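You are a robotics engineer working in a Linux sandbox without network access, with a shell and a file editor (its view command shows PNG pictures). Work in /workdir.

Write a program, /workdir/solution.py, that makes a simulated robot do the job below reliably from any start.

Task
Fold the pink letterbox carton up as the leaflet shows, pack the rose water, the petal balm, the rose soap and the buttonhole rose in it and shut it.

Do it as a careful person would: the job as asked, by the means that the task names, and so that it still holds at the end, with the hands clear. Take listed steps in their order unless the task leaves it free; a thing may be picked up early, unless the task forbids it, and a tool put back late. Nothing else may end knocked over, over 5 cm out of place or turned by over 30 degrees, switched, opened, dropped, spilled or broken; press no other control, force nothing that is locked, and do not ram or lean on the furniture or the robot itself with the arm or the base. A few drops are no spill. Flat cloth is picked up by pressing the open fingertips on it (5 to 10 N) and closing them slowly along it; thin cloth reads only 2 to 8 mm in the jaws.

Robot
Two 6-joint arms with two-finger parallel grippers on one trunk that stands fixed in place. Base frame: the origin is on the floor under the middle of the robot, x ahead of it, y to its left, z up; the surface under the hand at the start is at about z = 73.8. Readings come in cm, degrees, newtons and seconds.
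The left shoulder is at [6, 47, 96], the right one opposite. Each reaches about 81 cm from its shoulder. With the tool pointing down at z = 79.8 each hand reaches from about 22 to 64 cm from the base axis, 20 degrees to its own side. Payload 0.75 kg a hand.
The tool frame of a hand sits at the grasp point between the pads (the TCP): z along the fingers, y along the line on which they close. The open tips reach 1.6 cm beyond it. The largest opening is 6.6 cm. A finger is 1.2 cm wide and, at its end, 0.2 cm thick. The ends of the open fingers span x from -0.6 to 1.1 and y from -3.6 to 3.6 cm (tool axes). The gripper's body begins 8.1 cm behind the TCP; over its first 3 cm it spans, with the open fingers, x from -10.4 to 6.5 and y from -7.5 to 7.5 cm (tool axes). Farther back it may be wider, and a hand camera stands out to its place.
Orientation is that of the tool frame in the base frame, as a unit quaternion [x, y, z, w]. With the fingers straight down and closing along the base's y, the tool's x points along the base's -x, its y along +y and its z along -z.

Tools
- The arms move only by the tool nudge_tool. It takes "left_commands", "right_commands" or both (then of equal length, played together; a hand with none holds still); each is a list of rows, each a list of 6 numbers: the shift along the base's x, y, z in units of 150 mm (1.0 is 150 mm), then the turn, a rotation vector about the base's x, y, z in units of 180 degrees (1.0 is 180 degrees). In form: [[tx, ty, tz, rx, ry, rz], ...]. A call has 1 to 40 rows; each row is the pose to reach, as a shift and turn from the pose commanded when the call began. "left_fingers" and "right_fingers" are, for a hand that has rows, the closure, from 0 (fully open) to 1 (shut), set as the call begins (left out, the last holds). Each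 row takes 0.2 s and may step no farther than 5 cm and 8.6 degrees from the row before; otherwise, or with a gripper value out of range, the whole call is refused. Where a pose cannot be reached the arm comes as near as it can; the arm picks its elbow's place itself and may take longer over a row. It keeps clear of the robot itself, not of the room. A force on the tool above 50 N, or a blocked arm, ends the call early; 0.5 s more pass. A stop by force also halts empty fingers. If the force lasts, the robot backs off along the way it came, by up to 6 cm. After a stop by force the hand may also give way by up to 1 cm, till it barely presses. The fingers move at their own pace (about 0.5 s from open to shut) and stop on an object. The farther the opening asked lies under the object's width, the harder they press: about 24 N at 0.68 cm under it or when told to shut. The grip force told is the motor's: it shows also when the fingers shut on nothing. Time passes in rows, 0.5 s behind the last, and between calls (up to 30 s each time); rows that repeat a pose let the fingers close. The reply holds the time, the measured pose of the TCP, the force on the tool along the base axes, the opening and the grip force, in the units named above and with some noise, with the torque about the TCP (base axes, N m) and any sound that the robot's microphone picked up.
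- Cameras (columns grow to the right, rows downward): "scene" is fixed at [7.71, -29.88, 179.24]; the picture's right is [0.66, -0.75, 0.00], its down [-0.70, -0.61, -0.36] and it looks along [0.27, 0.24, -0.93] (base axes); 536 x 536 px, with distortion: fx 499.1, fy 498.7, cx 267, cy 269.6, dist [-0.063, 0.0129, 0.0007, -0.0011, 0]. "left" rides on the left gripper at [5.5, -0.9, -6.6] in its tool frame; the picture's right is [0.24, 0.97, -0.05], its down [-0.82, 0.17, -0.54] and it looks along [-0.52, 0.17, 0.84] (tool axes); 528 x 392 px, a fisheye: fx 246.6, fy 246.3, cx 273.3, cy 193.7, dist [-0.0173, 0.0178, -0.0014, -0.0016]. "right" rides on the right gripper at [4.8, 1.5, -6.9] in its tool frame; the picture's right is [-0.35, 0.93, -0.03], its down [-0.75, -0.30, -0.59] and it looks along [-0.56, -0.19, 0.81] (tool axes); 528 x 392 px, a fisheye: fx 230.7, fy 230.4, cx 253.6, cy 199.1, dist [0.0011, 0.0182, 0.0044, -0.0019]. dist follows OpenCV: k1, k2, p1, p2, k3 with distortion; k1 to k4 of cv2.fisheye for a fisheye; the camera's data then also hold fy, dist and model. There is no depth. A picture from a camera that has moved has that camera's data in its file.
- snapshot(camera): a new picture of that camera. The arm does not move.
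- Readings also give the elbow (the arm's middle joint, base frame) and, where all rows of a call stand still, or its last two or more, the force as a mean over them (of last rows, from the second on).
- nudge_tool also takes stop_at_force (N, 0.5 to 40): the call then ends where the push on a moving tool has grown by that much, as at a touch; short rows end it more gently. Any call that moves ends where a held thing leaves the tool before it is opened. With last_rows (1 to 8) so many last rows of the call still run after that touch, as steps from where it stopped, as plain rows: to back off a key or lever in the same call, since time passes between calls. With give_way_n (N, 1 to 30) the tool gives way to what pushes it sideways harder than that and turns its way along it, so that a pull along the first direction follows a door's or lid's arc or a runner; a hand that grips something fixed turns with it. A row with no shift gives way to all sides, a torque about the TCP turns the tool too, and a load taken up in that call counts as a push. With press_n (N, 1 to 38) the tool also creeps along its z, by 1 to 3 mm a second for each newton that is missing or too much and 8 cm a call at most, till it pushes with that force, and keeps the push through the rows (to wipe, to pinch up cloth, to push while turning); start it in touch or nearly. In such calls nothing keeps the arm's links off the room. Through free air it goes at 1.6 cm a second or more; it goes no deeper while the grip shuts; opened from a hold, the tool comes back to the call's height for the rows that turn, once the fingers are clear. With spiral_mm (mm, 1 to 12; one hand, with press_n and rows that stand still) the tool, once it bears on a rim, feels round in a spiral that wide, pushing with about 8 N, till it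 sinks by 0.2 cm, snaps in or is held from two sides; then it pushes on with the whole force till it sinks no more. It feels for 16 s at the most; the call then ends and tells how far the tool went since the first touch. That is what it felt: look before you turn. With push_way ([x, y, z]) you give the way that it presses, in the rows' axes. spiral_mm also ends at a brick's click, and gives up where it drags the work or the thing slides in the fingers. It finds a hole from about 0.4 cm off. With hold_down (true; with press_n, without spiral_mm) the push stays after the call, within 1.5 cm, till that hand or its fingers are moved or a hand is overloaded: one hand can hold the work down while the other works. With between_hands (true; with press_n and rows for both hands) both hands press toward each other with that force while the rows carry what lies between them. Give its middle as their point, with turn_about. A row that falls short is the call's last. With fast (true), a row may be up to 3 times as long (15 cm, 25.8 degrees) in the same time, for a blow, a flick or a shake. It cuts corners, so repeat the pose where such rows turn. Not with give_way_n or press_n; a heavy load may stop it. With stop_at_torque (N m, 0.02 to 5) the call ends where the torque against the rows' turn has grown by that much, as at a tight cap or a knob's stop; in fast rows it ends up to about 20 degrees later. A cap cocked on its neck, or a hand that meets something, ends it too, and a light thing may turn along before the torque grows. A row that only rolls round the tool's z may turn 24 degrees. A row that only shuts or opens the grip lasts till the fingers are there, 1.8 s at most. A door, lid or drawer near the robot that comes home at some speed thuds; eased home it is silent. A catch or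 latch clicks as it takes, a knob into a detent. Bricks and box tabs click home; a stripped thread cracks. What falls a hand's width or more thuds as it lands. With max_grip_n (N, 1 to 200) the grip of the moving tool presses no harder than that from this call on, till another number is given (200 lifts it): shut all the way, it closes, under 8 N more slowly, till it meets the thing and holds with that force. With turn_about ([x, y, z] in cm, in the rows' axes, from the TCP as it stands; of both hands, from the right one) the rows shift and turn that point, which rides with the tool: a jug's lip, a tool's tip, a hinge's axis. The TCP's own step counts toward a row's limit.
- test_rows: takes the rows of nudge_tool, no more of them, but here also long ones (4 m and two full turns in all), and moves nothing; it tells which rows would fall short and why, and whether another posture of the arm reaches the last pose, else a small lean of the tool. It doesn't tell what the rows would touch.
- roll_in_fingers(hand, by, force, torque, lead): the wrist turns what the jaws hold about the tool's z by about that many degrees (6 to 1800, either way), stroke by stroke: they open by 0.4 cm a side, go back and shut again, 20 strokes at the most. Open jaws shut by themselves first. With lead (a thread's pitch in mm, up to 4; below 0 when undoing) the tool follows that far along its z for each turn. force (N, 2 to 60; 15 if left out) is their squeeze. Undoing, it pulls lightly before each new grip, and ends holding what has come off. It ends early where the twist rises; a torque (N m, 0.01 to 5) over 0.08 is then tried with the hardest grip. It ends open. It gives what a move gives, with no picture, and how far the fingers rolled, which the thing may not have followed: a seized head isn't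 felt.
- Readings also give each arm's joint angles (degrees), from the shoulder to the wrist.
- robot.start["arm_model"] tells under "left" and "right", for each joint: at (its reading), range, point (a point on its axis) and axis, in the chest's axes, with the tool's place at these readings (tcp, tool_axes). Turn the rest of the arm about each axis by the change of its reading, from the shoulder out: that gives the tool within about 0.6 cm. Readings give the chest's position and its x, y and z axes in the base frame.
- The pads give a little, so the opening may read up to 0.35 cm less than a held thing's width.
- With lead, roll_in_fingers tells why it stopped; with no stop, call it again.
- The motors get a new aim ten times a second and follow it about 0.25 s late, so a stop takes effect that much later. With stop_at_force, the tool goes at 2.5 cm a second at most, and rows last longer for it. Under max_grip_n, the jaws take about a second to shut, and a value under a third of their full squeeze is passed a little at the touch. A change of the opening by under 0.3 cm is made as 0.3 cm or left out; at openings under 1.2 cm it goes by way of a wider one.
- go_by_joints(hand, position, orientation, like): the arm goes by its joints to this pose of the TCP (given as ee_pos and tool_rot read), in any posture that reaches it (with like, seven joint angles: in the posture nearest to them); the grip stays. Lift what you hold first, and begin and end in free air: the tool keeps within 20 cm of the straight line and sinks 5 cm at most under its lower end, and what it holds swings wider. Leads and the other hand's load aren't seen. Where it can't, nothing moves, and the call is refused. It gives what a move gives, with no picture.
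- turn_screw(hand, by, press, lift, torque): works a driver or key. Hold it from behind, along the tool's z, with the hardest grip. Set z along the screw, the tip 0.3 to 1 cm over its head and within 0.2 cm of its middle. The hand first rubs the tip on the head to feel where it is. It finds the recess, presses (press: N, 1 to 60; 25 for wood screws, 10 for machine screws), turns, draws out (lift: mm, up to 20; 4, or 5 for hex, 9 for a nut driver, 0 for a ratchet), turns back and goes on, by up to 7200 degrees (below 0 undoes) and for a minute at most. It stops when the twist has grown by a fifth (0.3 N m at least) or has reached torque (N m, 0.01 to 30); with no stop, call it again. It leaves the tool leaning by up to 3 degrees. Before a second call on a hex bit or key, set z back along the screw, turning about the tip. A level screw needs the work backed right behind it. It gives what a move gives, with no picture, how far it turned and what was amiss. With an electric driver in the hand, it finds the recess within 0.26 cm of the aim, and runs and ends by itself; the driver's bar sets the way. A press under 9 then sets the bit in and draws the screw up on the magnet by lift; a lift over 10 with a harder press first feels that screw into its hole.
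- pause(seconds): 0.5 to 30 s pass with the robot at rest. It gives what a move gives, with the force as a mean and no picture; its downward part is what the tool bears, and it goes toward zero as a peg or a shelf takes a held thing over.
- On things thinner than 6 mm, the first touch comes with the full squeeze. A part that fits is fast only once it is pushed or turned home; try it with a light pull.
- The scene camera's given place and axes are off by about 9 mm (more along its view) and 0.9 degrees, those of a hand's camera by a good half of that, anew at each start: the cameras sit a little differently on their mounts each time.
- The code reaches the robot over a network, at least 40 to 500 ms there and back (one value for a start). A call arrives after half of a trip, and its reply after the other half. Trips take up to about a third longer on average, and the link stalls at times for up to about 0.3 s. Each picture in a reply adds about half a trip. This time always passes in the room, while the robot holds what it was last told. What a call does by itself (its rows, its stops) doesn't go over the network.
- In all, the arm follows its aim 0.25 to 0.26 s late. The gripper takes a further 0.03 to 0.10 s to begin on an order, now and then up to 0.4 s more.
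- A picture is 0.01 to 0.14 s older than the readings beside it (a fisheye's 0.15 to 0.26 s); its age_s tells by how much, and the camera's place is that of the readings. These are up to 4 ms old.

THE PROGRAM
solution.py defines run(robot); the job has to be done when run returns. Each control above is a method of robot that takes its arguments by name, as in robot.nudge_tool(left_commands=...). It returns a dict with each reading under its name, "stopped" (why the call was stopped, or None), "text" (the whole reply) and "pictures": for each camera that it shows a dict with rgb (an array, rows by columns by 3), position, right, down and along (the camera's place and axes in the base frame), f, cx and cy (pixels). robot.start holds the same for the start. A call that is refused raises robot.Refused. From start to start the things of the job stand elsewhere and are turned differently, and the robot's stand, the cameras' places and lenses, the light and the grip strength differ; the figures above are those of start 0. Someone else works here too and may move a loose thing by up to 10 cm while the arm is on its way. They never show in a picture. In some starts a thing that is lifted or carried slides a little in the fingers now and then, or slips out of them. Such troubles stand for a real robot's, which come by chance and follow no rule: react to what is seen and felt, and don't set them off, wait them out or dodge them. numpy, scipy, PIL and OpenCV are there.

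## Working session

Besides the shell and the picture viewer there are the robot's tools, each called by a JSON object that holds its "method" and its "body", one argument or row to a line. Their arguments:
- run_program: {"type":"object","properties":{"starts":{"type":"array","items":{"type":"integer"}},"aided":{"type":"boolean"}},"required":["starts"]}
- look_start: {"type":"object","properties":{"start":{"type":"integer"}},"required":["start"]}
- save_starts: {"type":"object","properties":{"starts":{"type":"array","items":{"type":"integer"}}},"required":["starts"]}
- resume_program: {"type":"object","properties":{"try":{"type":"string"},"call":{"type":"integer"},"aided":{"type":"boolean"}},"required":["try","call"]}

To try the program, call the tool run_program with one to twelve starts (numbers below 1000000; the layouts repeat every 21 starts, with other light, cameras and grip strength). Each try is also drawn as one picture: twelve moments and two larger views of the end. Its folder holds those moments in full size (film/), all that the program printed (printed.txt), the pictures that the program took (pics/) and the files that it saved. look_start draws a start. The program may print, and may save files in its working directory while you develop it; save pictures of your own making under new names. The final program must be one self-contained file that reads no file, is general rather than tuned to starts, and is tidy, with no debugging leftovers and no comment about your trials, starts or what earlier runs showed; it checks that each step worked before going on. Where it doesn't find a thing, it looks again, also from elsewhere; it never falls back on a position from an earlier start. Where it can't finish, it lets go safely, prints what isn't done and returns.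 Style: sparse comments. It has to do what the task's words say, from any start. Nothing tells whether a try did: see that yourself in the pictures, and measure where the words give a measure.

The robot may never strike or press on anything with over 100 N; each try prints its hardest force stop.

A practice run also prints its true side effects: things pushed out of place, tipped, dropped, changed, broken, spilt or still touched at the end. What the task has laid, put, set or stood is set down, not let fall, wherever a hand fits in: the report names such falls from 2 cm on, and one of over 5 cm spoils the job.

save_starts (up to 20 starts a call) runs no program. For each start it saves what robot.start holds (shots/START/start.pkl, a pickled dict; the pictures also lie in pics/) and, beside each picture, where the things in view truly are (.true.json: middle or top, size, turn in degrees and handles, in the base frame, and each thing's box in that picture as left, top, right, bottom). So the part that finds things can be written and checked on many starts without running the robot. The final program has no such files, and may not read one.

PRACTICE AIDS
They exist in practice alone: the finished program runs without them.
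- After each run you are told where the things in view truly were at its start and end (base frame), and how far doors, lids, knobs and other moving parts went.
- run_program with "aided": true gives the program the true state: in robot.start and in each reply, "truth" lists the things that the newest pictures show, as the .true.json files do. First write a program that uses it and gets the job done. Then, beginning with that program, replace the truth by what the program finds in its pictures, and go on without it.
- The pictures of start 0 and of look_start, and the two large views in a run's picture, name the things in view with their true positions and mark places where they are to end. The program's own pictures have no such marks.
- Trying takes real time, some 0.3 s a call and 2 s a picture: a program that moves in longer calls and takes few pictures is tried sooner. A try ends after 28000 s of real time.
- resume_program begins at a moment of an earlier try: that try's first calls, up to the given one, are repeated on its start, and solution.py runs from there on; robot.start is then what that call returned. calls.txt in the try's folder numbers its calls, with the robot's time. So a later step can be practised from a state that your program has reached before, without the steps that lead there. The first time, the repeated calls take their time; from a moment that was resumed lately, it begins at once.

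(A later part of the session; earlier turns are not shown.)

```bash
cd /workdir && cat src/j_pack.py src/l_run.py
```

```text
# ---------------------------------------------------------------- moving the gifts and the carton

@contextmanager
def attempting(job, name, hand, take):
    """Remember a grip that fails, so that another is preferred next time."""
    try:
        yield
    except Missed:
        job.failed_grips.append((name, hand.name, take))
        raise


def approach(job, name, goal, dragged):
    """Bring a hand over a gift and see it from close by; gives the hand and its axes for taking and for laying."""
    for _ in range(4):
        middle, along = job.gifts[name]
        plan = plan_grip(job, name, goal, dragged)
        if plan[0] > EASY + 80 + 150 * dragged:
            raise Missed(f'the {name} is out of reach')
        hand, take, lay = job.hands[plan[1]], *plan[2:]
        hand.other.park()
        with attempting(job, name, hand, take):
            hand.travel(job.fixed(*peering(*gripping(name, job.gifts[name], take))), height=14, step=4, jaws=OPEN)
        job.rig.settle(hand.name, within=0.3)
        seen = find_gifts([job.rig.view(hand.name)], middle[2], (middle[:2] - 13, middle[:2] + 13), lenience=0.2)
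        if name not in seen:
            raise Missed(f'the {name} is not where it seemed')
        job.gifts[name] = seen[name]
        twist = {BALM: 0, ROSE: wrap(seen[name][1] - along)}.get(name, wrap(2 * (seen[name][1] - along)) / 2)
        if np.linalg.norm(seen[name][0] - middle) < 1.5 and abs(twist) < 12:
            return hand, rot(UP, twist) @ take, lay
    raise Missed(f'the {name} does not lie still')


def carry(job, name, goal, height):
    """Take a gift to a (middle, direction) and set it down there; with no height, along the table."""
    def at(place, R, up=0.0):
        return job.fixed(gripping(name, place, R)[0] + up * UP, R)

    def move(*path, **options):
        hand.move(*path, **options)
        if hand.arm.opening < least:
            raise Missed(f'the {name} has slipped out')

    _, width, _, force = GIFTS[name]
    hand, take, lay = approach(job, name, goal, not height)
    lying, least = job.gifts[name], 0.9 * width - 0.47
    try:
        with attempting(job, name, hand, take):
            hand.move(at(lying, take, 4), at(lying, take), step=1.2, jaws=width + 3 - 2 * abs(take[2, 1]))
            hand.pinch(least, (1.1 if height else 1.5) * width + 0.5, force)
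            move(at(lying, take, 1.2 if height else 0.2), rest=2)
            if height:
                hand.travel(at(goal, lay, height - 2), height=height)
                job.rig.settle(hand.name)
                job.confirm()
            move(at(goal, lay))
    except Missed:
        if hand.arm.grips and hand.arm.opening > least and height:
            hand.move(hand.here(up=3))
            job.rig.go(hand.name, (gripping(name, lying, take)[0] + 12 * UP, take))
            hand.travel(at(lying, take), step=1.2)
        raise
    hand.let_go(hand.arm.opening + 1, at(goal, lay, 9))
    job.gifts[name] = goal


def clearance(areas):
    """Function that tells how far points lie from the convex hulls of some sets of points."""
    free = np.ones((260, 400), np.uint8)
    for points in areas:
        cv2.fillConvexPoly(free, cv2.convexHull(np.round(2 * points[:, 1::-1] + [200, 40]).astype(np.int32)), 0)
    distance = cv2.distanceTransform(free, cv2.DIST_L2, 5) / 2
    return lambda points: sample(distance, 2 * points[None, :, ::-1] + [200, 40]).min()


def sliding(carton, goal, n):
    return [Carton(carton.origin + (goal.origin - carton.origin) * t, carton.yaw + wrap(goal.yaw - carton.yaw) * t, carton.angles)
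            for t in np.linspace(0, 1, n + 1)]


def work_place(job, stage):
    """Where the arms can best fold the carton's front (stage 0) or its back (1), and the room that the fingers need there."""
    c = job.carton
    x = np.clip(c.origin[0], 42, 43.5 - stage)
    place = Carton((x, job.near * (4.5 + 1.3 * (x - 42)) * (1 - stage), c.origin[2]), 90 + job.near * (90 - 9 * stage), c.angles)
    boxes = [(-4, 4, -25, 0), (-18, 18, -20, 0)] if stage == 0 else [(-7, 0, 0, 39), (-15, 15, -11, 15)]
    return place, [np.array([place.at(x * job.near, y, 0) for x in box[:2] for y in box[2:]]) for box in boxes]


def outline(*cartons):
    return np.array([c.on(name, x, y) for c in cartons for name in NAMES for x, y in PANELS[name][3]])


def room_needed(job, stage):
    place, areas = work_place(job, stage)
    return areas + [outline(*sliding(job.carton, place, 12))]


def margin(job):
    """Function that tells how far points lie inside the table's edges."""
    edges = find_table(job.views, job.carton.origin[2], np.array([job.carton.origin] + [lying[0] for lying in job.gifts.values()])[:, :2])
    return lambda points: min(far - (points @ out).max() for out, far in edges)


def handy(p):
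    """The nearest place to this one where an arm works with ease."""
    way = min(((shoulder(hand) - p) * [1, 1, 0] for hand in HANDS), key=np.linalg.norm)
    p = p + way - unit(way) * np.clip(np.linalg.norm(way), 28, 52)
    return p + X * max(0, 31 - p[0])


def best_spot(job, name, spots, limit, dragged=False):
    """Of some (drawback, spot), the best one when the effort of taking a gift there is counted in."""
    best = (np.inf, None)
    for drawback, spot in sorted(spots, key=lambda spot: spot[0])[:120]:
        if drawback < best[0]:
            cost = plan_grip(job, name, spot, dragged)[0]
            if cost < limit and drawback + 0.3 * cost < best[0]:
                best = (drawback + 0.3 * cost, spot)
    return best[1]


def fetch(job, name):
    """Draw a gift that lies awkwardly for the arms along the table to where it is easier to take."""
    def room(p):
        return min(radius + 5, clear(discs + (p - middle)[:2]), inside(discs + (p - middle)[:2]) + 2)

    middle, along = job.gifts[name]
    discs, radius = footprint(name, middle, along)
    clear = clearance([outline(job.carton)] + [footprint(other, *lying)[0] for other, lying in job.gifts.items() if other != name])
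    inside, spots = margin(job), []
    for a in range(0, 360, 15):
        for distance in range(3, 16, 2):
            p = middle + distance * vec(cos(a), sin(a), 0)
            if room(p) < min(room(middle), radius + 3.5):
                break
            spots.append((5 * np.linalg.norm(handy(p) - p) - 8 * room(p) + distance, (p, along)))
    spot = best_spot(job, name, spots, EASY + 130, dragged=True)
    if not spot:
        raise Missed(f'the {name} is out of reach')
    carry(job, name, spot, 0)


def free_spot(job, name, stage):
    """The nearest place on bare table where a gift is out of the way, if it is easy to take there."""
    middle, along = job.gifts[name]
    others = [np.vstack([footprint(other, p, a)[0] for p in (at, handy(at))]) for other, (at, a) in job.gifts.items() if other != name]
    now, later, apart = clearance(room_needed(job, stage)), clearance(room_needed(job, 1)), clearance(others)
    known = clearance([np.vstack([*others, middle[:2], *(area[:, :2] for area in room_needed(job, 0))])])
    around = np.array([lying[0][:2] + 5 * vec(cos(a), sin(a)) for lying in job.gifts.values() for a in range(0, 360, 20)])
    bare, inside, spots = bare_table(job.views, middle[2], around), margin(job), []
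    for p in (vec(x, y, middle[2]) for x in range(30, 66, 2) for y in range(-60, 61, 2)):
        for twist in {BALM: (0,), ROSE: (0, -45, 45, -90, 90)}.get(name, (0, -45, 45, 90)):
            discs, radius = footprint(name, p, along + twist)
            if now(discs) > radius + 2.2 and apart(discs) > radius + 6 and inside(discs) > radius + 1:
                doubt = max(known(disc[None]) for disc in discs[::2]) + 15 * (1 - bare(discs, radius + 2))
                spots.append((np.linalg.norm(p - middle) + abs(twist) / 20 + 0.3 * doubt ** 2 + 3 * np.linalg.norm(handy(p) - p)
                              + 25 * (later(discs) < radius + 2.2), (p, along + twist)))
    return best_spot(job, name, spots, EASY)


def make_room(job, stage):
    """Put the gifts aside that lie where the carton is to go."""
    def in_the_way():
        job.look_around()
        distance = clearance(room_needed(job, stage))
        return [name for name, lying in job.gifts.items() for discs, radius in [footprint(name, *lying)] if distance(discs) < radius + 1]

    def put_aside(name):
        spot = free_spot(job, name, stage)
        carry(job, name, spot, 8.5) if spot else fetch(job, name)

    job.until('make room', in_the_way, put_aside)


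def towing(job, hand, place, points, lead):
    """Waypoints on which a fingertip, pressed on one of the points, takes the carton along."""
    def option(x, y, R):
        tips = [c.at(x * job.near, y, 0.35) for c in sliding(job.carton, place, 6)]
        way = tips[-1] - tips[0] + 1e-3
        end = tips[-1] + min(lead, np.linalg.norm(way)) * unit(way)
        stops = [(tips[0] + 3 * UP, 0 * UP), (tips[0], 0 * UP), (tips[0], -8 * UP), *[(p, 4 * unit(way) - 8 * UP) for p in (*tips, end)],
                 *[(end, force * UP) for force in (-8, -6, -3, 0, 3)], (end + 1.5 * UP, 0 * UP)]
        cost = sum(strain(hand.name, *tip_at(p, R)[:2]) for p in tips) + R[2, 2] - abs(y - 6) / 50
        return cost, [job.fixed(*tip_at(p, R, 0, push)) for p, push in stops]

    leans = [frame(lean(vec(x, -SIDE[hand.name]), tilt), -X) for x in (1, -1) for tilt in (12, 24, 32, 40)]
    return min((option(*point, R) for point in points for R in leans), key=lambda option: option[0])[1]


def slide(job, stage):
    """Slide the carton to its place under a fingertip of each hand; where they slip, by many strokes."""
    place = work_place(job, stage)[0]

    def drag(attempt):
        lead = 0.2 if attempt < 3 else 3
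        fore = towing(job, job.fore, place, [(0, 2)] if stage else [(0, -6), (-8, -5), (8, -5)], lead)
        rear = towing(job, job.rear, place, [(-4, 27), (-8, 25), (-8, 17), (-6, 14)][:4 - 3 * stage], lead)
        job.rear.travel(rear[0], step=4, height=12, jaws=0)
        job.fore.travel(fore[0], step=4, height=12, jaws=0)
        job.confirm()
        job.fore.move(*fore[1:], other=rear[1:])
        halfway, job.carton = sliding(job.carton, place, 2)[1:]
        job.fore.move(job.fore.here(up=8), job.tip((0, -17, 12), 10), other=[job.rear.here(up=10)], step=3)
        job.carton = halfway

    def there():
        return (abs(job.carton.origin - place.origin)[:2] < [0.8, 1.5]).all() and abs(wrap(job.carton.yaw - place.yaw)) < 2.5

    make_room(job, stage)
    if not there():
        job.insist('slide the carton into reach', drag, there, tries=30, moved=12)


def pack(job):
    def slot(layout, name):
        return job.carton.at(*layout[name][:2], 0.45), job.carton.yaw + layout[name][2]

    def lies_in(name):
        if name not in job.gifts:
            return name in job.packed
        middle = job.gifts[name][0]
        return (abs(job.carton.local(middle)[:2]) < [9.5, 7.5]).all() if name in job.packed else np.linalg.norm(middle - slot(layout, name)[0]) < 1.5

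    def unpacked():
        job.look_around()
        return [name for name in GIFTS if not lies_in(name)]

    def put_in(name):
        job.packed.discard(name)
        if name not in job.gifts:
            raise Missed(f'the {name} is not to be seen')
        if plan_grip(job, name, slot(layout, name))[0] > EASY:
            fetch(job, name)
        carry(job, name, slot(layout, name), 10)
        job.packed.add(name)

    job.look_around()
    layout = min(arrangements(), key=lambda layout: sum(min(2 * EASY, plan_grip(job, name, slot(layout, name))[0]) for name in job.gifts))
    job.until('pack', unpacked, put_in)


# ---------------------------------------------------------------- the job

def fold(job):
    near, far = job.near, -job.near
    slide(job, 0)
    for s in (far, near):
        raise_side(job, s)
    for s in (near, far):
        fold_ear(job, 'front', s)
    fold_front(job)
    slide(job, 1)
    for s in (near, far):
        fold_ear(job, 'back', s)
    raise_back(job)
    for s in (near, far):
        bend_wing(job, s)
    bend_flap(job)
    for s in (far, near):
        crease_wing(job, s)


def run(robot):
    rig = Rig(robot)
    try:
        job = Job(rig, calibrate(rig))
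    except (Failed, Missed) as why:
        print(f'Nothing is done: {why}.')
        return
    steps = {'folding the carton': fold, 'packing the gifts': pack, 'shutting the lid': shut_lid}
    for k, step in enumerate(steps.values()):
        try:
            step(job)
        except (Failed, Missed) as why:
            print(f'Not done: {", ".join(list(steps)[k:])} ({why}).')
            with suppress(Missed):
                job.back_off()
            return
    print('The carton is folded, packed and shut.')
```

```bash
cd /workdir && cat src/g_gifts.py src/g_grips.py src/h_job.py
```

```text
# ---------------------------------------------------------------- finding the gifts

# name: length, width, height, grip force
GIFTS = {'rose water': (7.2, 3.2, 2.6, 12), 'petal balm': (5.0, 5.0, 2.4, 12), 'rose soap': (5.6, 3.6, 2.2, 10),
         'buttonhole rose': (11.6, 0.8, 4.0, 6)}
WATER, BALM, SOAP, ROSE = GIFTS

CELL, PATCH = 0.3, 30
TINTS = {'pale': (-0.3, 0.7, 0.6), 'red': (1, -1, 0), 'green': (-0.7, 1, -0.3), 'blue': (-1, 0, 1), 'light': (1, 0, 0)}


def gift_marks(name, along, size):
    """What a gift looks like from above: a tint, where it is strong, where it is weak, and by about how much."""
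    x, y = np.meshgrid(*[np.float32(CELL / size * np.arange(-PATCH, PATCH + 1))] * 2)
    u, v = x * float(cos(along)) + y * float(sin(along)), y * float(cos(along)) - x * float(sin(along))

    def box(length, width, middle=0.0):
        return np.clip(0.5 + np.minimum(length / 2 - abs(u - middle), width / 2 - abs(v)) / CELL, 0, 1)

    def disc(radius):
        return np.clip(0.5 + (radius - np.hypot(u, v)) / CELL, 0, 1)

    if name == WATER:
        label, rim, near = box(4.2, 2.4), box(5.8, 3.6) - box(4.6, 2.6), box(7.4, 5.2)
        return [('blue', rim, label, 0.2), ('blue', rim, box(11, 9) - near, 0.8), ('blue', near, box(11, 9) - near, 0.5),
                *[('light', label * half, rim * half, 0.45) for s in (1, -1) for half in (s * u > 1.6, s * v > 0.6)]]
    if name == SOAP:
        band, round_it = box(2.2, 3.4), box(8, 6) - box(6, 4)
        return [('red', band, round_it, 0.5), *[mark for s in (1, -1) for end in [box(1.5, 3.3, 2 * s)]
                                                for mark in (('red', band, end, 0.7), ('pale', end, round_it * (s * u > 1), 0.3))]]
    if name == BALM:
        sectors = [x * cos(a) + y * sin(a) > 0.96 * np.hypot(x, y) for a in range(0, 360, 30)]
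        return [('pale', (disc(2.4) - disc(1.8)) * sector, (disc(3.2) - disc(2.6)) * sector, 0.3) for sector in sectors]
    return [('red', disc(1.5), disc(3.3) - disc(2.5), 0.8), ('green', box(3, 0.7, 3.7), disc(1.5), 1.3),
            *[('green', box(5.5, 0.6, 5.4), (box(5.5, 3, 5.4) - box(5.5, 1.4, 5.4)) * (s * v > 0), 0.2) for s in (1, -1)]]


@lru_cache
def gift_patterns(name):
    """Directions in which a gift may lie, in several sizes, and for each of its marks the tint and the filters."""
    shapes = [(along, size) for along in range(0, {BALM: 1, ROSE: 360}.get(name, 180), 4) for size in np.linspace(0.88, 1.12, 5 - 2 * (name == ROSE))]
    return [along for along, _ in shapes], [
        (marks[0][0], np.float32([(strong / strong.sum() - weak / weak.sum()).ravel() / by for _, strong, weak, by in marks]).T)
        for marks in zip(*[gift_marks(name, *shape) for shape in shapes])]


def sightings(view, table, names, corners):
    """Blobs in a top view of the table and how much each is like a gift: likeness, name, middle, direction."""
    xs, ys = (np.arange(low - 11, high + 11, CELL) for low, high in zip(*corners))
    ground = np.stack(np.meshgrid(xs, ys, table), -1)[:, :, 0]
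    pixels = view.project(ground + 2.3 * UP)
    top = np.log(sample(cv2.GaussianBlur(view.rgb, (0, 0), 0.6), pixels) + 12)
    tints = {tint: top @ np.float32(mix) for tint, mix in TINTS.items()}
    seen = 1 - cv2.blur(np.float32(sample(robot_mask(view), pixels, 1, True)), (23, 23))
    tints['pale'] = cv2.morphologyEx(tints['pale'], cv2.MORPH_CLOSE, np.ones((3, 3)))
    for name in names:
        main, blur, reach = tints[{WATER: 'blue', BALM: 'pale'}.get(name, 'red')], 3 if name == SOAP else 5, PATCH + 7
        blobs = (seen * (cv2.GaussianBlur(main, (0, 0), blur) - cv2.GaussianBlur(main, (0, 0), 2 * blur)))[reach:-reach, reach:-reach]
        peaks = np.argwhere((blobs == cv2.dilate(blobs, np.ones((15, 15)))) & (blobs > 0.02))
        alongs, marks = gift_patterns(name)
        for j, i in sorted(peaks, key=lambda peak: -blobs[tuple(peak)])[:{BALM: 30, ROSE: 6}.get(name, 14)]:
            patches = {tint: sliding_window_view(tints[tint], (2 * PATCH + 1,) * 2)[j:j + 15, i:i + 15].reshape(225, -1) for tint in dict(marks)}
            contrasts = np.array([patches[tint] @ filters for tint, filters in marks]).clip(0.02)
            cell, shape = np.unravel_index(np.log(np.arcsinh(contrasts)).sum(0).argmax(), contrasts.shape[1:])
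            at = j + PATCH + cell // 15, i + PATCH + cell % 15
            yield np.exp(np.log(np.tanh(contrasts[:, cell, shape])).mean()) * (seen[at] if name == BALM else 1), name, ground[at], alongs[shape]


def find_gifts(views, table, corners=((16, -78), (86, 78)), lenience=0.0):
    """The middle and the direction of each gift that the pictures show. Those that could pass for another are settled first."""
    seen, found = [sighting for view in views for sighting in sightings(view, table, GIFTS, corners)], {}
    for name, least in ((WATER, 0.6), (ROSE, 0.6), (SOAP, 0.75 - lenience), (BALM, 0.85 - lenience)):
        likeness, _, at, along = max((s for s in seen if s[1] == name), key=lambda s: s[0], default=[0] * 4)
        if likeness > least:
            found[name] = at + 3.2 * (name == ROSE) * vec(cos(along), sin(along), 0), along
            seen = [s for s in seen if np.linalg.norm(s[2] - at) > 3]
    return found


def find_table(views, table, things):
    """The table's two ends and its near edge, each as outward normal and distance: the first long edges beyond the things on it."""
    ground = np.stack(np.meshgrid(np.arange(12, 72, 0.5), np.arange(-95, 95, 0.5), table, indexing='ij'), -1)[:, :, 0]
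    points, slopes = [], []
    for view in views:
        pixels = view.project(ground)
        top = cv2.GaussianBlur(np.log(sample(view.rgb, pixels) + 12), (0, 0), 1)
        seen = cv2.dilate(sample(robot_mask(view), pixels, 1, True), np.ones((5, 5))) == 0
        points.append(ground[seen, :2])
        slopes.append(np.stack(np.gradient(top - 0.6 * top.mean(2, keepdims=True), axis=(0, 1)), -1)[seen])
    points, slopes = np.vstack(points), np.vstack(slopes)

    def edge(direction, among):
        out, along = rot(UP, direction)[:2, :2].T
        steps = np.linalg.norm(slopes[among] @ out, axis=1) - 2 * np.linalg.norm(slopes[among] @ along, axis=1)
        first = (things @ out).max() + 2
        lines = np.int32(points[among] @ out - first + 1).clip(0)
        strength = (np.bincount(lines, steps.clip(0, 0.02), 2) / (np.bincount(lines, minlength=2) + 100))[1:]
        return strength.max(), out, first + np.argmax(strength >= 0.6 * strength.max())

    def rim(yaw):
        ends = [edge(yaw + a, points[:, 0] > 28) for a in (90, -90)]
        return ends + [edge(yaw + 180, np.all([points @ out < far for _, out, far in ends], axis=0))]

    return [side[1:] for side in max(map(rim, range(-24, 25)), key=lambda sides: sum(side[0] for side in sides))]


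def bare_table(views, table, known):
    """Function that tells how much of some discs is seen to have the colour that the table has at the known points."""
    def colours(view, points):
        tone = np.log(sample(view.rgb, view.project(np.column_stack([points, np.full(len(points), table)]))[None])[0] + 12)
        return tone - 0.8 * tone.mean(1, keepdims=True)

    def share(discs, radius):
        points = (discs[:, None] + radius * np.array([(0, 0)] + [(cos(a), sin(a)) for a in range(0, 360, 45)])).reshape(-1, 2)
        return max([(np.linalg.norm(colours(view, points) - wood, axis=1) < 0.15).mean() for view, wood in woods], default=0)

    seen = [(view, known[sample(robot_mask(view), view.project(np.column_stack([known, np.full(len(known), table)]))[None], 1, True)[0] == 0])
            for view in views]
    woods = [(view, np.median(colours(view, points), axis=0)) for view, points in seen if len(points) > 5]
    return share


# ---------------------------------------------------------------- planning how the gifts are taken and laid

EASY = 90


def arrangements():
    """Ways to lay the gifts out in the carton: for each its X, Y and the direction of its length."""
    for y in (1, -1):
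        for x in (1, -1):
            yield {WATER: (5.4 * x, 0.2 - 1.6 * y, 90), SOAP: (-5.2 * x, 0.2 - 2.6 * y, 90), BALM: (0.5 * x, 0.2 - 2.0 * y, 0),
                   ROSE: (-0.6 * x, 0.2 + 3.8 * y, 90 - 90 * x)}


@lru_cache
def gripper_points(opening):
    """Points on the outside of the fingers, the gripper's body and its camera, in the tool frame."""
    fingers = [(0.27 + x * (0.5 + 0.12 * up), y * (opening / 2 + 0.2 + 0.36 * up), 1.6 - up)
               for up in (0, 2, 4, 5, 6, 8) for x in (-1, 1) for y in (-1, 1)]
    return np.array(fingers + [(0, 7.5, -8.1), (0, -7.5, -8.1), (-10.4, 0, -9), (7.5, 2.5, -6), (7.5, -2.5, -6)])


def strain(hand, p, R):
    """How far a pose lies beyond what the arm does with ease."""
    q = joints(hand, p, R)
    body = p + gripper_points(6)[-5:] @ R.T
    platform = np.minimum(21.5 - body[:, 0], 87 - body[:, 2]).max()
    return (max(0, stretch(hand, p, R) - 57.5) + max(0, 19 - stretch(hand, p, R)) + max(0, platform)
            + 0.2 * (max(0, 16 - q[4]) + max(0, q[4] - 120) + max(0, abs(q[5]) - 165)))


def gripping(name, lying, R):
    """Pose of the tool that holds a gift lying at a (middle, direction). A leaning hand takes the rose farther from its blossom."""
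    middle, along = lying[0], vec(cos(lying[1]), sin(lying[1]), 0)
    if name == ROSE:
        return tip_at(middle + (0.4 + 1.6 * abs(R[:, 2] @ along)) * along + (1.9 + 0.6 * abs(R[2, 1])) * UP + 1.1 * R[:, 2], R)[:2]
    return tip_at(middle + 1.3 * UP + (0.65 - 1.6 * abs(R[2, 1])) * R[:, 2], R)[:2]


def footprint(name, middle, along):
    """A gift as a row of discs: their middles and their radius."""
    length, width = GIFTS[name][:2]
    radius = max(width, 4.4 * (name == ROSE)) / 2
    return middle[:2] + np.linspace(radius - length / 2, length / 2 - radius, 5)[:, None] * [cos(along), sin(along)], radius


def peering(p, R):
    """Pose over a grip from which the hand's camera looks steeply down on it."""
    camera = R @ vec(5.2, 0, -6.7)
    shift = 3.5 * UP - 3.5 * R[:, 2] * (R[2, 0] > -0.2)
    return p + shift + UP * max(0, 1.25 * np.linalg.norm((camera + shift)[:2]) - (camera + shift)[2]), R


def plan_grip(job, name, goal, dragged=False):
    """The cheapest way to take a gift to a (middle, direction): cost, hand and the tool axes for taking and for laying.
    A gift that is only dragged may be held askew."""
    lying, best = job.gifts[name], (np.inf,)
    others = np.vstack([(0, 0)] + [footprint(other, *place)[0] for other, place in job.gifts.items() if other != name])

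    def effort(hand, place, R, opening):
        p = gripping(name, place, R)[0]
        points = np.vstack([p + gripper_points(opening) @ R.T, place[0]])
        x, y, z = job.carton.local(points).T
        beyond = np.maximum(abs(x) - 9.6, abs(y - 0.2) - 7.1)
        if beyond[-1] > 0:
            beyond = np.maximum(np.minimum(11 - abs(x), 20 - abs(y - 11)), 2.8 - np.linalg.norm(points[:, None, :2] - others, axis=2).min(1))
        rubs = max(0, np.minimum(6 - z, beyond)[:-1].max())
        failures = sum(np.trace(R.T @ tried) > 2.95 for *who, tried in job.failed_grips if who == [name, hand])
        return 100 * (rubs + max(strain(hand, *pose) for pose in ((p, R), (p + 5 * UP, R), peering(p, R)))) + 15 * failures + abs(joints(hand, p, R)[5]) / 30

    rolls = {BALM: 0, ROSE: 30}.get(name, 20 * dragged)
    flips = [a for a in range(0, 360, 20) if a % 180 == 0 or dragged and (name == BALM or abs(sin(a)) < 0.7)]
    for hand in HANDS:
        if max(np.linalg.norm((p - shoulder(hand))[:2]) for p in (lying[0], goal[0])) > 76:
            continue
        for cost, pitch, roll, flip in sorted((abs(pitch) + 1.5 * abs(roll) + 60 * abs(sin(flip)) * (name != BALM), pitch, roll, flip)
                                              for pitch in range(-48, 49, 8) for roll in range(-rolls, rolls + 1, 10) for flip in flips):
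            if cost >= best[0]:
                break
            held = rot(UP, flip) @ rot(X, roll) @ rot(Y, pitch) @ DOWN
            takes = [rot(UP, lying[1] + a) @ held for a in range(0, 360, 360 if dragged else {BALM: 20, ROSE: 360}.get(name, 180))]
            efforts, lay = [effort(hand, lying, R, OPEN) for R in takes], rot(UP, goal[1]) @ held
            cost += min(efforts) + effort(hand, goal, lay, GIFTS[name][1] + 1)
            if cost < best[0]:
                best = (cost, hand, takes[np.argmin(efforts)], lay)
    return best


# ---------------------------------------------------------------- working on the carton

FLAT = Carton((0, 0, 0), 0)


class Hand:
    """An arm at work. Its waypoints (place, axes, push) are given in the carton's frame."""

    def __init__(self, job, name):
        self.job, self.name, self.arm = job, name, job.rig.arms[name]
        self.holds = None

    @property
    def other(self):
        return self.job.hands[HANDS[self.name == HANDS[0]]]

    def here(self, up=0.0, back=0.0, push=(0, 0, 0)):
        p, R = self.arm.aim
        return *self.job.carton.to_local(p + up * UP - back * R[:, 2], R), vec(*push)

    def move(self, *path, jaws=None, grip=None, other=None, braced=False, **options):
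        """Go along the path. The other hand may follow a path of its own, or brace the carton against the pushes."""
        c = self.job.carton
        if braced:
            other = [self.other.here(push=(-push[0], -push[1], self.other.arm.force[2])) for _, _, push in path]
        paths = {hand.name: [(*c.to_base(p, R), c.R @ push) for p, R, push in way] for hand, way in ((self, path), (self.other, other)) if way}
        if jaws is not None:
            options['fingers'] = {self.name: 1 - min(jaws, OPEN) / OPEN}
        if jaws is not None or grip:
            options['max_grip_n'] = grip or 200
        why = self.job.rig.move(paths, **{'step': 1, **options})
        if why:
            raise Missed(why)

    def travel(self, goal, *path, height=9.0, step=2.5, **options):
        c = self.job.carton
        route = self.arm.route(c.to_base(*goal[:2]), c.origin[2] + height)
        self.move(*[self.job.fixed(*pose) for pose in route], *path, step=step, **options)

    def pinch(self, least=0.1, most=0.6, grip=None):
        self.move(self.here(), jaws=0, grip=grip, rest=6 if grip else 3)
        if not least < self.arm.opening < most:
            raise Missed(f'the jaws shut to {self.arm.opening} cm')
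        self.arm.grips = True

    def ease_grip(self, grip):
        """Lessen the squeeze; where the gripper leaves so small a change out, by way of a wider opening."""
        self.move(self.here(), jaws=0, grip=grip, rest=3)
        for _ in range(3):
            if self.arm.squeeze > grip + 3:
                self.move(self.here(), jaws=self.arm.opening + 0.4, rest=2)
                self.move(self.here(), jaws=0, grip=grip + 1, rest=10)

    def let_go(self, jaws, *path, step=1.5):
        self.move(*[self.here()] * 3, *path, jaws=jaws, step=step)

    def hold_down(self, point, R, force=30):
        """Press the carton on the table with the open fingertips."""
        if self.holds == point:
            return
        self.release()
        self.travel(tip_at(point + 2.5 * UP, R), jaws=OPEN)
        self.job.confirm()
        self.holds = point
        self.move(tip_at(point + 0.7 * UP, R), tip_at(point + 0.6 * UP, R, push=-0.5 * force * UP), step=0.7)
        self.move(self.here(push=-np.clip(1.5 * force - self.arm.load, 0.5 * force, 1.2 * force) * UP))

    def hold_front_wall(self, x=0.0):
        if self.holds == 'wall':
            return
        self.release()
        self.travel(self.job.tip((x, -7.8, 7)), jaws=3.5)
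        self.job.confirm()
        self.move(self.job.tip((x, -7.8, 3.4)))
        self.holds = 'wall'
        self.pinch(0.6, 1.2)

    def release(self, jaws=3.0):
        """Stop holding the carton and rise clear of it."""
        if self.holds:
            self.move(self.here(push=3 * UP))
            self.let_go(jaws if self.holds == 'wall' else OPEN, self.here(up=7))
        self.holds = None

    def park(self):
        self.release()
        try:
            if np.linalg.norm(self.arm.aim[0] - parked(self.name)[0]) > 1:
                self.travel(self.job.fixed(*parked(self.name)), height=18, step=4, jaws=OPEN)
        except Missed:
            self.back_off()
            self.job.rig.go(self.name, parked(self.name))

    def back_off(self, wider=OPEN):
        """Let go, get into free air whatever has happened, and make the commanded pose known again."""
        rig, arm, self.holds = self.job.rig, self.arm, None
        p, R = arm.pose
        if p[2] < self.job.carton.origin[2] + 26:
            rig.move({self.name: (p, R)})
            rig.move({self.name: (p, R)}, fingers={self.name: max(0, 1 - (arm.opening + wider) / OPEN)}, max_grip_n=200, rest=3)
            p = p + 4 * unit(UP - R[:, 2]) + 6 * UP
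            rig.move({self.name: [(p - 6 * UP, R), (p, R)]}, step=1.5)
        if not rig.go(self.name, within_reach(self.name, (p + UP, R), 57)):
            rig.go(self.name, parked(self.name))


class Job:
    """What is known about the work, and what its steps share."""

    def __init__(self, rig, carton):
        self.rig, self.carton, self.views = rig, carton, []
        self.gifts, self.packed, self.failed_grips = {}, set(), []
        self.near = 1 if cos(carton.yaw) < 0 else -1
        self.hands = {name: Hand(self, name) for name in HANDS}
        self.fore, self.rear = (self.hands[name] for name in HANDS[::self.near])

    def angle(self, *creases):
        return sum(self.carton.angles[name] for name in creases)

    def axes(self, z):
        """Tool axes with the fingers along z and the hand camera on the robot's side."""
        return frame(z, self.near * X)

    def tip(self, point, tilt=0.0, finger=0.0, push=(0, 0, 0)):
        """Waypoint with the fingers tipped toward the lid, for the fingertip that stands that far toward the lid."""
        return tip_at(vec(*point), self.axes(lean(Y, tilt)), -self.near * finger, push)

    def fixed(self, p, R, push=(0, 0, 0)):
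        """Waypoint for a pose and a push in the base frame."""
        return *self.carton.to_local(p, R), vec(*push) @ self.carton.R

    def look(self, *outcomes, moved=2):
        """See where the carton is and how the creases stand that are expected at about these angles."""
        self.views = [self.rig.view(camera) for camera in ('scene', *HANDS)]
        trust = [1] + [0.4 if hand.holds else 1 for hand in self.hands.values()]
        for reach in sorted({moved, 12}):
            carton = track(self.views, trust, self.carton, outcomes or [{}], reach)
            if Sight(self.views[0]).agreement(carton) > 0.4:
                break
        self.carton = carton

    def confirm(self):
        """Make sure that the carton has stayed in its place while a hand was on its way."""
        before, views = self.carton, self.views
        self.look()
        self.views = views
        if self.carton.apart(before) > 1:
            raise Missed('the carton has been moved')

    def look_around(self):
        """Clear the view and see where the carton and the gifts are, if need be from other places."""
        for hand in self.hands.values():
            hand.release()
        for hand in self.hands.values():
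            hand.park()
        self.look()
        *middle, table = self.carton.origin
        self.gifts = find_gifts(self.views, table)
        if self.packed:
            inside = find_gifts(self.views, table, (vec(*middle) - 9, vec(*middle) + 9), lenience=0.25)
            self.gifts |= {name: inside[name] for name in self.packed & set(inside)}
        for hand in self.hands.values():
            for x, y in ((38, 8), (48, 30), (45, 55), (28, 64), (28, 22)):
                if len(self.packed | set(self.gifts)) < len(GIFTS):
                    hand.travel(self.fixed(*parked(hand.name, x, y)), step=4)
                    self.gifts = find_gifts([self.rig.view(hand.name), self.rig.view('scene')], table) | self.gifts
            hand.park()

    def back_off(self, wider=OPEN):
        """Free the hands; one that holds the carton keeps it down till the other is clear."""
        hands = sorted(self.hands.values(), key=lambda hand: bool(hand.holds) + isinstance(hand.holds, tuple))
        if hands[1].holds:
            self.rig.move({hands[1].name: (*hands[1].arm.pose, -15 * UP)})
        for hand in hands:
            hand.back_off(wider)

    def insist(self, what, act, done, *outcomes, tries=4, moved=2):
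        """Attempt a step until it is seen to be done."""
        for attempt in range(tries):
            try:
                act(attempt)
            except Missed as why:
                print(f'{what}: {why}')
                self.back_off()
            self.look(*outcomes, moved=moved)
            if done():
                return
        raise Failed(f'could not {what}')

    def until(self, what, remaining, act, rounds=10):
        """Deal with the gifts that are seen to remain until there are none; one that keeps failing goes last."""
        failures = []
        for _ in range(rounds):
            names = remaining()
            if not names:
                return
            try:
                for name in sorted(names, key=lambda name: failures.count(name) // 2):
                    act(name)
            except Missed as why:
                print(f'{what}: {why}')
                failures.append(name)
                self.back_off(wider=2)
        raise Failed(f'could not {what}')
```

```bash
cd /workdir && cat src/d_arms.py; cat dev/vp.py dev/sg.py; ls runs/098_start116 | head -30
```

```text
# ---------------------------------------------------------------- the arms

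STIFFNESS = vec(147, 265, 300, 75, 117, 40)
TIP = vec(0.27, 0, 1.6)


def tip_at(point, R, side=0.0, push=(0, 0, 0)):
    """Waypoint that puts the fingertips' middle, or a point that far to its side, on a point."""
    return point - R @ (TIP + side * Y), R, vec(*push)


class Arm:
    """One arm: its calibration and the state of the friction compensation. Poses are true poses of the TCP."""

    def __init__(self, hand, reply):
        self.hand = hand
        self.offsets, self.shift, self.mount = np.zeros(6), np.zeros(3), np.zeros(6)
        self.band = vec(0.16, 1.25, 0.45, 0.15, 0.25, 0.35)
        self.sag = vec(0, 1.45, 0.4, 0, 0, 0)
        self.force, self.grips = np.zeros(3), False
        self.going, self.bias = np.zeros(6), np.zeros(6)
        self.read(reply)
        self.sent = (self.raw[0], DOWN if np.linalg.norm(turn_of(self.raw[1] @ DOWN.T)) < 5 else self.raw[1])
        self.aim = self.pose

    def read(self, reply):
        self.raw = vec(*reply[self.hand + '_ee_pos']), Rotation.from_quat(reply[self.hand + '_tool_rot']).as_matrix()
        self.q = joints(self.hand, *self.raw)
        self.opening, self.squeeze = reply[self.hand + '_opening'], reply[self.hand + '_finger_force']
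        self.load = reply[self.hand + '_ft_force'][2]

    def halt(self, sent=None):
        """Take note that a move has ended early; after a stop the robot commands what keeps the arm in its place."""
        self.sent = sent or arm_chain(self.hand, self.q - self.sag)[2:]
        self.aim, self.force, self.bias, self.going = self.pose, np.zeros(3), np.zeros(6), np.zeros(6)

    @property
    def pose(self):
        _, _, p, R = arm_chain(self.hand, self.q + self.offsets)
        return p + self.shift, R

    @property
    def lag(self):
        return self.pose[0] - self.aim[0]

    def joints_for(self, pose):
        return joints(self.hand, pose[0] - self.shift, pose[1]) - self.offsets

    def give(self, q, force):
        """How far the joints yield when the fingertips push with a force."""
        at = arm_chain(self.hand, q)[2]
        levers = np.array([arm_chain(self.hand, q + 0.1 * e)[2] - at for e in np.eye(6)]) / np.radians(0.1) / 100
        return np.degrees(levers @ force / STIFFNESS)

    def command(self, pose, force):
        """The pose to send so that the soft, sticky joints go on to the given one and push there with the force."""
        q = self.joints_for(pose)
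        self.going = np.clip(self.going + wrap(q - self.joints_for(self.aim)) / 0.12, -1, 1)
        self.aim, self.force = pose, force
        lead = self.band * self.going - self.sag + self.bias + (self.give(q, force) if force.any() else 0)
        return arm_chain(self.hand, q + lead)[2:]

    def route(self, goal, height):
        """Poses that rise to a height, cross over while the wrist turns within its range, and come down on the goal."""
        self.bias = np.zeros(6)
        ends = [(np.r_[p[:2], max(p[2], height)], R) for p, R in (self.aim, goal[:2])]
        a, b = (self.joints_for(pose) for pose in ends)
        poses = ends[:1]
        for t in np.linspace(0, 1, 2 + int(abs(b - a).max() / 24))[1:-1]:
            p, q = ends[0][0] + (ends[1][0] - ends[0][0]) * t, a + (b - a) * t
            for _ in range(4):
                R = arm_chain(self.hand, q + self.offsets)[3]
                q[:3] = (q[:3] + self.joints_for((p, R))[:3]) / 2
            poses.append((p, R))
        return poses + [ends[1], goal]

    def tip(self, side=0.0):
        p, R = self.pose
        return p + R @ (TIP + side * Y)

    def true_view(self, view):
        """The hand camera's picture with its calibrated place."""
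        (p0, R0), (p, R) = self.raw, self.pose
        return view.moved(p + R @ self.mount[:3] - p0, turn_of(R @ turn(self.mount[3:]) @ R0.T), p0)


class Rig:
    """Moves the arms and takes pictures."""

    def __init__(self, robot):
        self.robot = robot
        self.arms = {hand: Arm(hand, robot.start) for hand in HANDS}
        self.scene, self.heard = None, ''

    def call(self, name, **arguments):
        try:
            reply = getattr(self.robot, name)(**arguments)
        except self.robot.Refused as why:
            raise Missed(f'{name} was refused: {why}') from why
        self.heard += str(reply.get('heard', ''))
        if 'left_ee_pos' in reply:
            for arm in self.arms.values():
                arm.read(reply)
        return reply

    def go(self, hand, pose):
        """Go by the joints, which also makes the commanded pose known again; tells whether the robot would."""
        arm = self.arms[hand]
        q = arm.joints_for(pose)
        p, R = arm_chain(hand, q)[2:]
        posture = np.insert(q * [-SIDE[hand], 1, 1, -SIDE[hand], 1, -SIDE[hand]], 2, 0)
        try:
            reply = self.call('go_by_joints', hand=hand, position=p.tolist(), orientation=Rotation.from_matrix(R).as_quat().tolist(),
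                              like=posture.tolist())
        except Missed:
            return False
        arm.halt()
        if not reply['stopped']:
            arm.sent, arm.aim = (p, R), pose
        return not reply['stopped']

    def picture(self, camera):
        return View(self.call('snapshot', camera=camera)['pictures'][camera])

    def view(self, camera):
        """A new picture, with the camera in its calibrated place."""
        view = self.picture(camera)
        if camera in HANDS:
            return self.arms[camera].true_view(view)
        view.p, view.R = self.scene.p, self.scene.R
        return view

    def move(self, paths, step=2.5, rest=0, fingers=None, **options):
        """Take the hands along their waypoints (place, axes and perhaps a push), together; tells why it was stopped, if it was."""
        paths = {hand: path if isinstance(path, list) else [path] for hand, path in paths.items()}
        wanted = {hand: [] for hand in paths}
        for k in range(max(map(len, paths.values())) + rest):
            legs = {hand: ((*self.arms[hand].aim, self.arms[hand].force), (*path[min(k, len(path) - 1)], np.zeros(3)))
                    for hand, path in paths.items()}
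            n = max(1, *(int(np.ceil(max(np.linalg.norm(b[0] - a[0]) / step, np.linalg.norm(turn_of(b[1] @ a[1].T)) / 6,
                                         np.linalg.norm(b[2] - a[2]) / 7))) for a, b in legs.values()))
            for hand, (a, b) in legs.items():
                wanted[hand] += [self.arms[hand].command(between(a, b, t), a[2] + (b[2] - a[2]) * t) for t in np.arange(1, n + 1) / n]
        for hand, closure in (fingers or {}).items():
            options[hand + '_fingers'], self.arms[hand].grips = float(closure), False
        return self.send(wanted, **options)

    def send(self, wanted, **options):
        rows = {hand: [self.arms[hand].sent] for hand in wanted}
        for poses in zip(*wanted.values()):
            legs = {hand: (rows[hand][-1], within_reach(hand, pose)) for hand, pose in zip(wanted, poses)}
            n = max(1, *(int(np.ceil(max(np.linalg.norm(b[0] - a[0]) / 4.8, np.linalg.norm(turn_of(b[1] @ a[1].T)) / 8.2)))
                         for a, b in legs.values()))
            for hand, (a, b) in legs.items():
                rows[hand] += [between(a, b, (i + 1) / n) for i in range(n)]
        done, total = 0, len(rows[hand]) - 1
        while done < total:
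            n = min(40, total - done)
            while any(np.linalg.norm(turn_of(R @ r[done][1].T)) > 100 for r in rows.values() for _, R in r[done:done + n + 1]):
                n -= 1
            for hand, r in rows.items():
                p0, R0 = r[done]
                options[hand + '_commands'] = [np.r_[(p - p0) / 15, turn_of(R @ R0.T) / 180].tolist() for p, R in r[done + 1:done + n + 1]]
            reply = self.call('nudge_tool', **options)
            for hand, r in rows.items():
                self.arms[hand].sent = r[done + n]
            lost = re.search(r'row (\d+) \((\w+) hand\): the held thing left', reply['stopped'] or '')
            if lost and not self.arms[lost[2]].grips:
                return self.resume({hand: r[done + min(int(lost[1]), n):] for hand, r in rows.items()}, **options)
            if reply['stopped']:
                for arm in self.arms.values():
                    arm.halt()
                return reply['stopped']
            short = re.search(r'\(row (\d+): (.*?); short by ([\d.]+) cm', ' '.join(str(v) for k, v in reply.items() if 'out of reach' in k))
            if short:
                for hand, r in rows.items():
                    a, b = r[done + int(short[1]) - 1], r[done + int(short[1])]
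                    missing = float(short[3]) * any(k.startswith(hand + ' hand out') for k in reply)
                    self.arms[hand].halt(between(b, a, min(1, missing / (np.linalg.norm(b[0] - a[0]) + 1e-6))))
                return short[2]
            done += n
        return None

    def resume(self, rest, **options):
        """Go on after a stop that came only because card sprang away from between the jaws."""
        wanted = {hand: rest.get(hand, [arm.sent] * max(map(len, rest.values()))) for hand, arm in self.arms.items()}
        for arm in self.arms.values():
            arm.sent = arm_chain(arm.hand, arm.q - arm.sag)[2:]
        return self.send(wanted, **options)

    def settle(self, *hands, within=0.2, tries=3, most=3.0):
        """Correct the commands until the hands stand where they were aimed; tells whether they do."""
        for attempt in range(tries + 1):
            off = [self.arms[h] for h in hands if np.linalg.norm(self.arms[h].lag) > within]
            if not off or attempt == tries:
                return not off
            for arm in off:
                error = wrap(arm.joints_for((arm.aim[0], arm.pose[1]) if attempt else arm.aim) - arm.q)
                arm.going = np.where(abs(error) > 0.1, np.sign(error), arm.going)
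                arm.bias = np.clip(arm.bias + 0.9 * error, -most, most)
            self.move({arm.hand: arm.aim for arm in off})


def within_reach(hand, pose, reach=REACH):
    p, R = pose
    wrist = p - 19.97 * R[:, 2] - shoulder(hand)
    return p - wrist * max(0.0, 1 - reach / np.linalg.norm(wrist)), R


import sys
from lib import *
ims=[]
for a in sys.argv[1:]:
    run,n,cam=a.split(':')
    d=min((d for d in looks(run)),key=lambda d:abs(d['n']-int(n)))
    v=mkview(d['views'][min(int(cam),len(d['views'])-1)]); im=v.rgb.astype(np.uint8)
    if not v.fisheye: im=crop(v,Carton(*(d.get('found') if d['kind']=='track' else d['carton'])),cv2.resize(im,None,fx=2,fy=2,interpolation=cv2.INTER_CUBIC))
    ims.append(im)
save('vp',grid(ims,min(3,len(ims))))
import sys
from lib import *
run,a,b,h,g=sys.argv[1],int(sys.argv[2]),int(sys.argv[3]),sys.argv[4],next(n for n in GIFTS if n.endswith(sys.argv[5]))
ref=pickle.load(open(sorted(glob.glob(f"/workdir/runs/{run}/ck_*.pkl") or glob.glob(f"/workdir/runs/0[89]?_{run.split('_')[1]}/ck_*.pkl"))[0],'rb'))[0]['ref'][0]
for n,name,last,arms,t in log(run):
    if a<=n<=b:
        sent,aim,pose=arms[h]; R=pose[1]
        print(n,name[:5],'tip',(pose[0]+R@TIP-ref).round(1),'e',(pose[0]-aim[0]).round(1),'z',R[:,2].round(2),'y',R[:,1].round(2),'F',vec(*last[h+'_ft_force']).round(),f"o{last[h+'_opening']} g{last[h+'_finger_force']}",*([t[g]['centre'],t[g]['yaw'],t[g]['tilt']] if g in t else []),'STOP'*bool(last['stopped']))
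calls.txt
ck_103.pkl
ck_115.pkl
ck_125.pkl
ck_136.pkl
ck_149.pkl
ck_166.pkl
ck_188.pkl
ck_198.pkl
ck_213.pkl
ck_222.pkl
ck_244.pkl
ck_253.pkl
ck_262.pkl
ck_271.pkl
ck_277.pkl
ck_283.pkl
ck_46.pkl
ck_49.pkl
ck_59.pkl
ck_78.pkl
ck_90.pkl
film
film.png
log.pkl
looks.pkl
pics
printed.txt
solution.py
trace.txt
```

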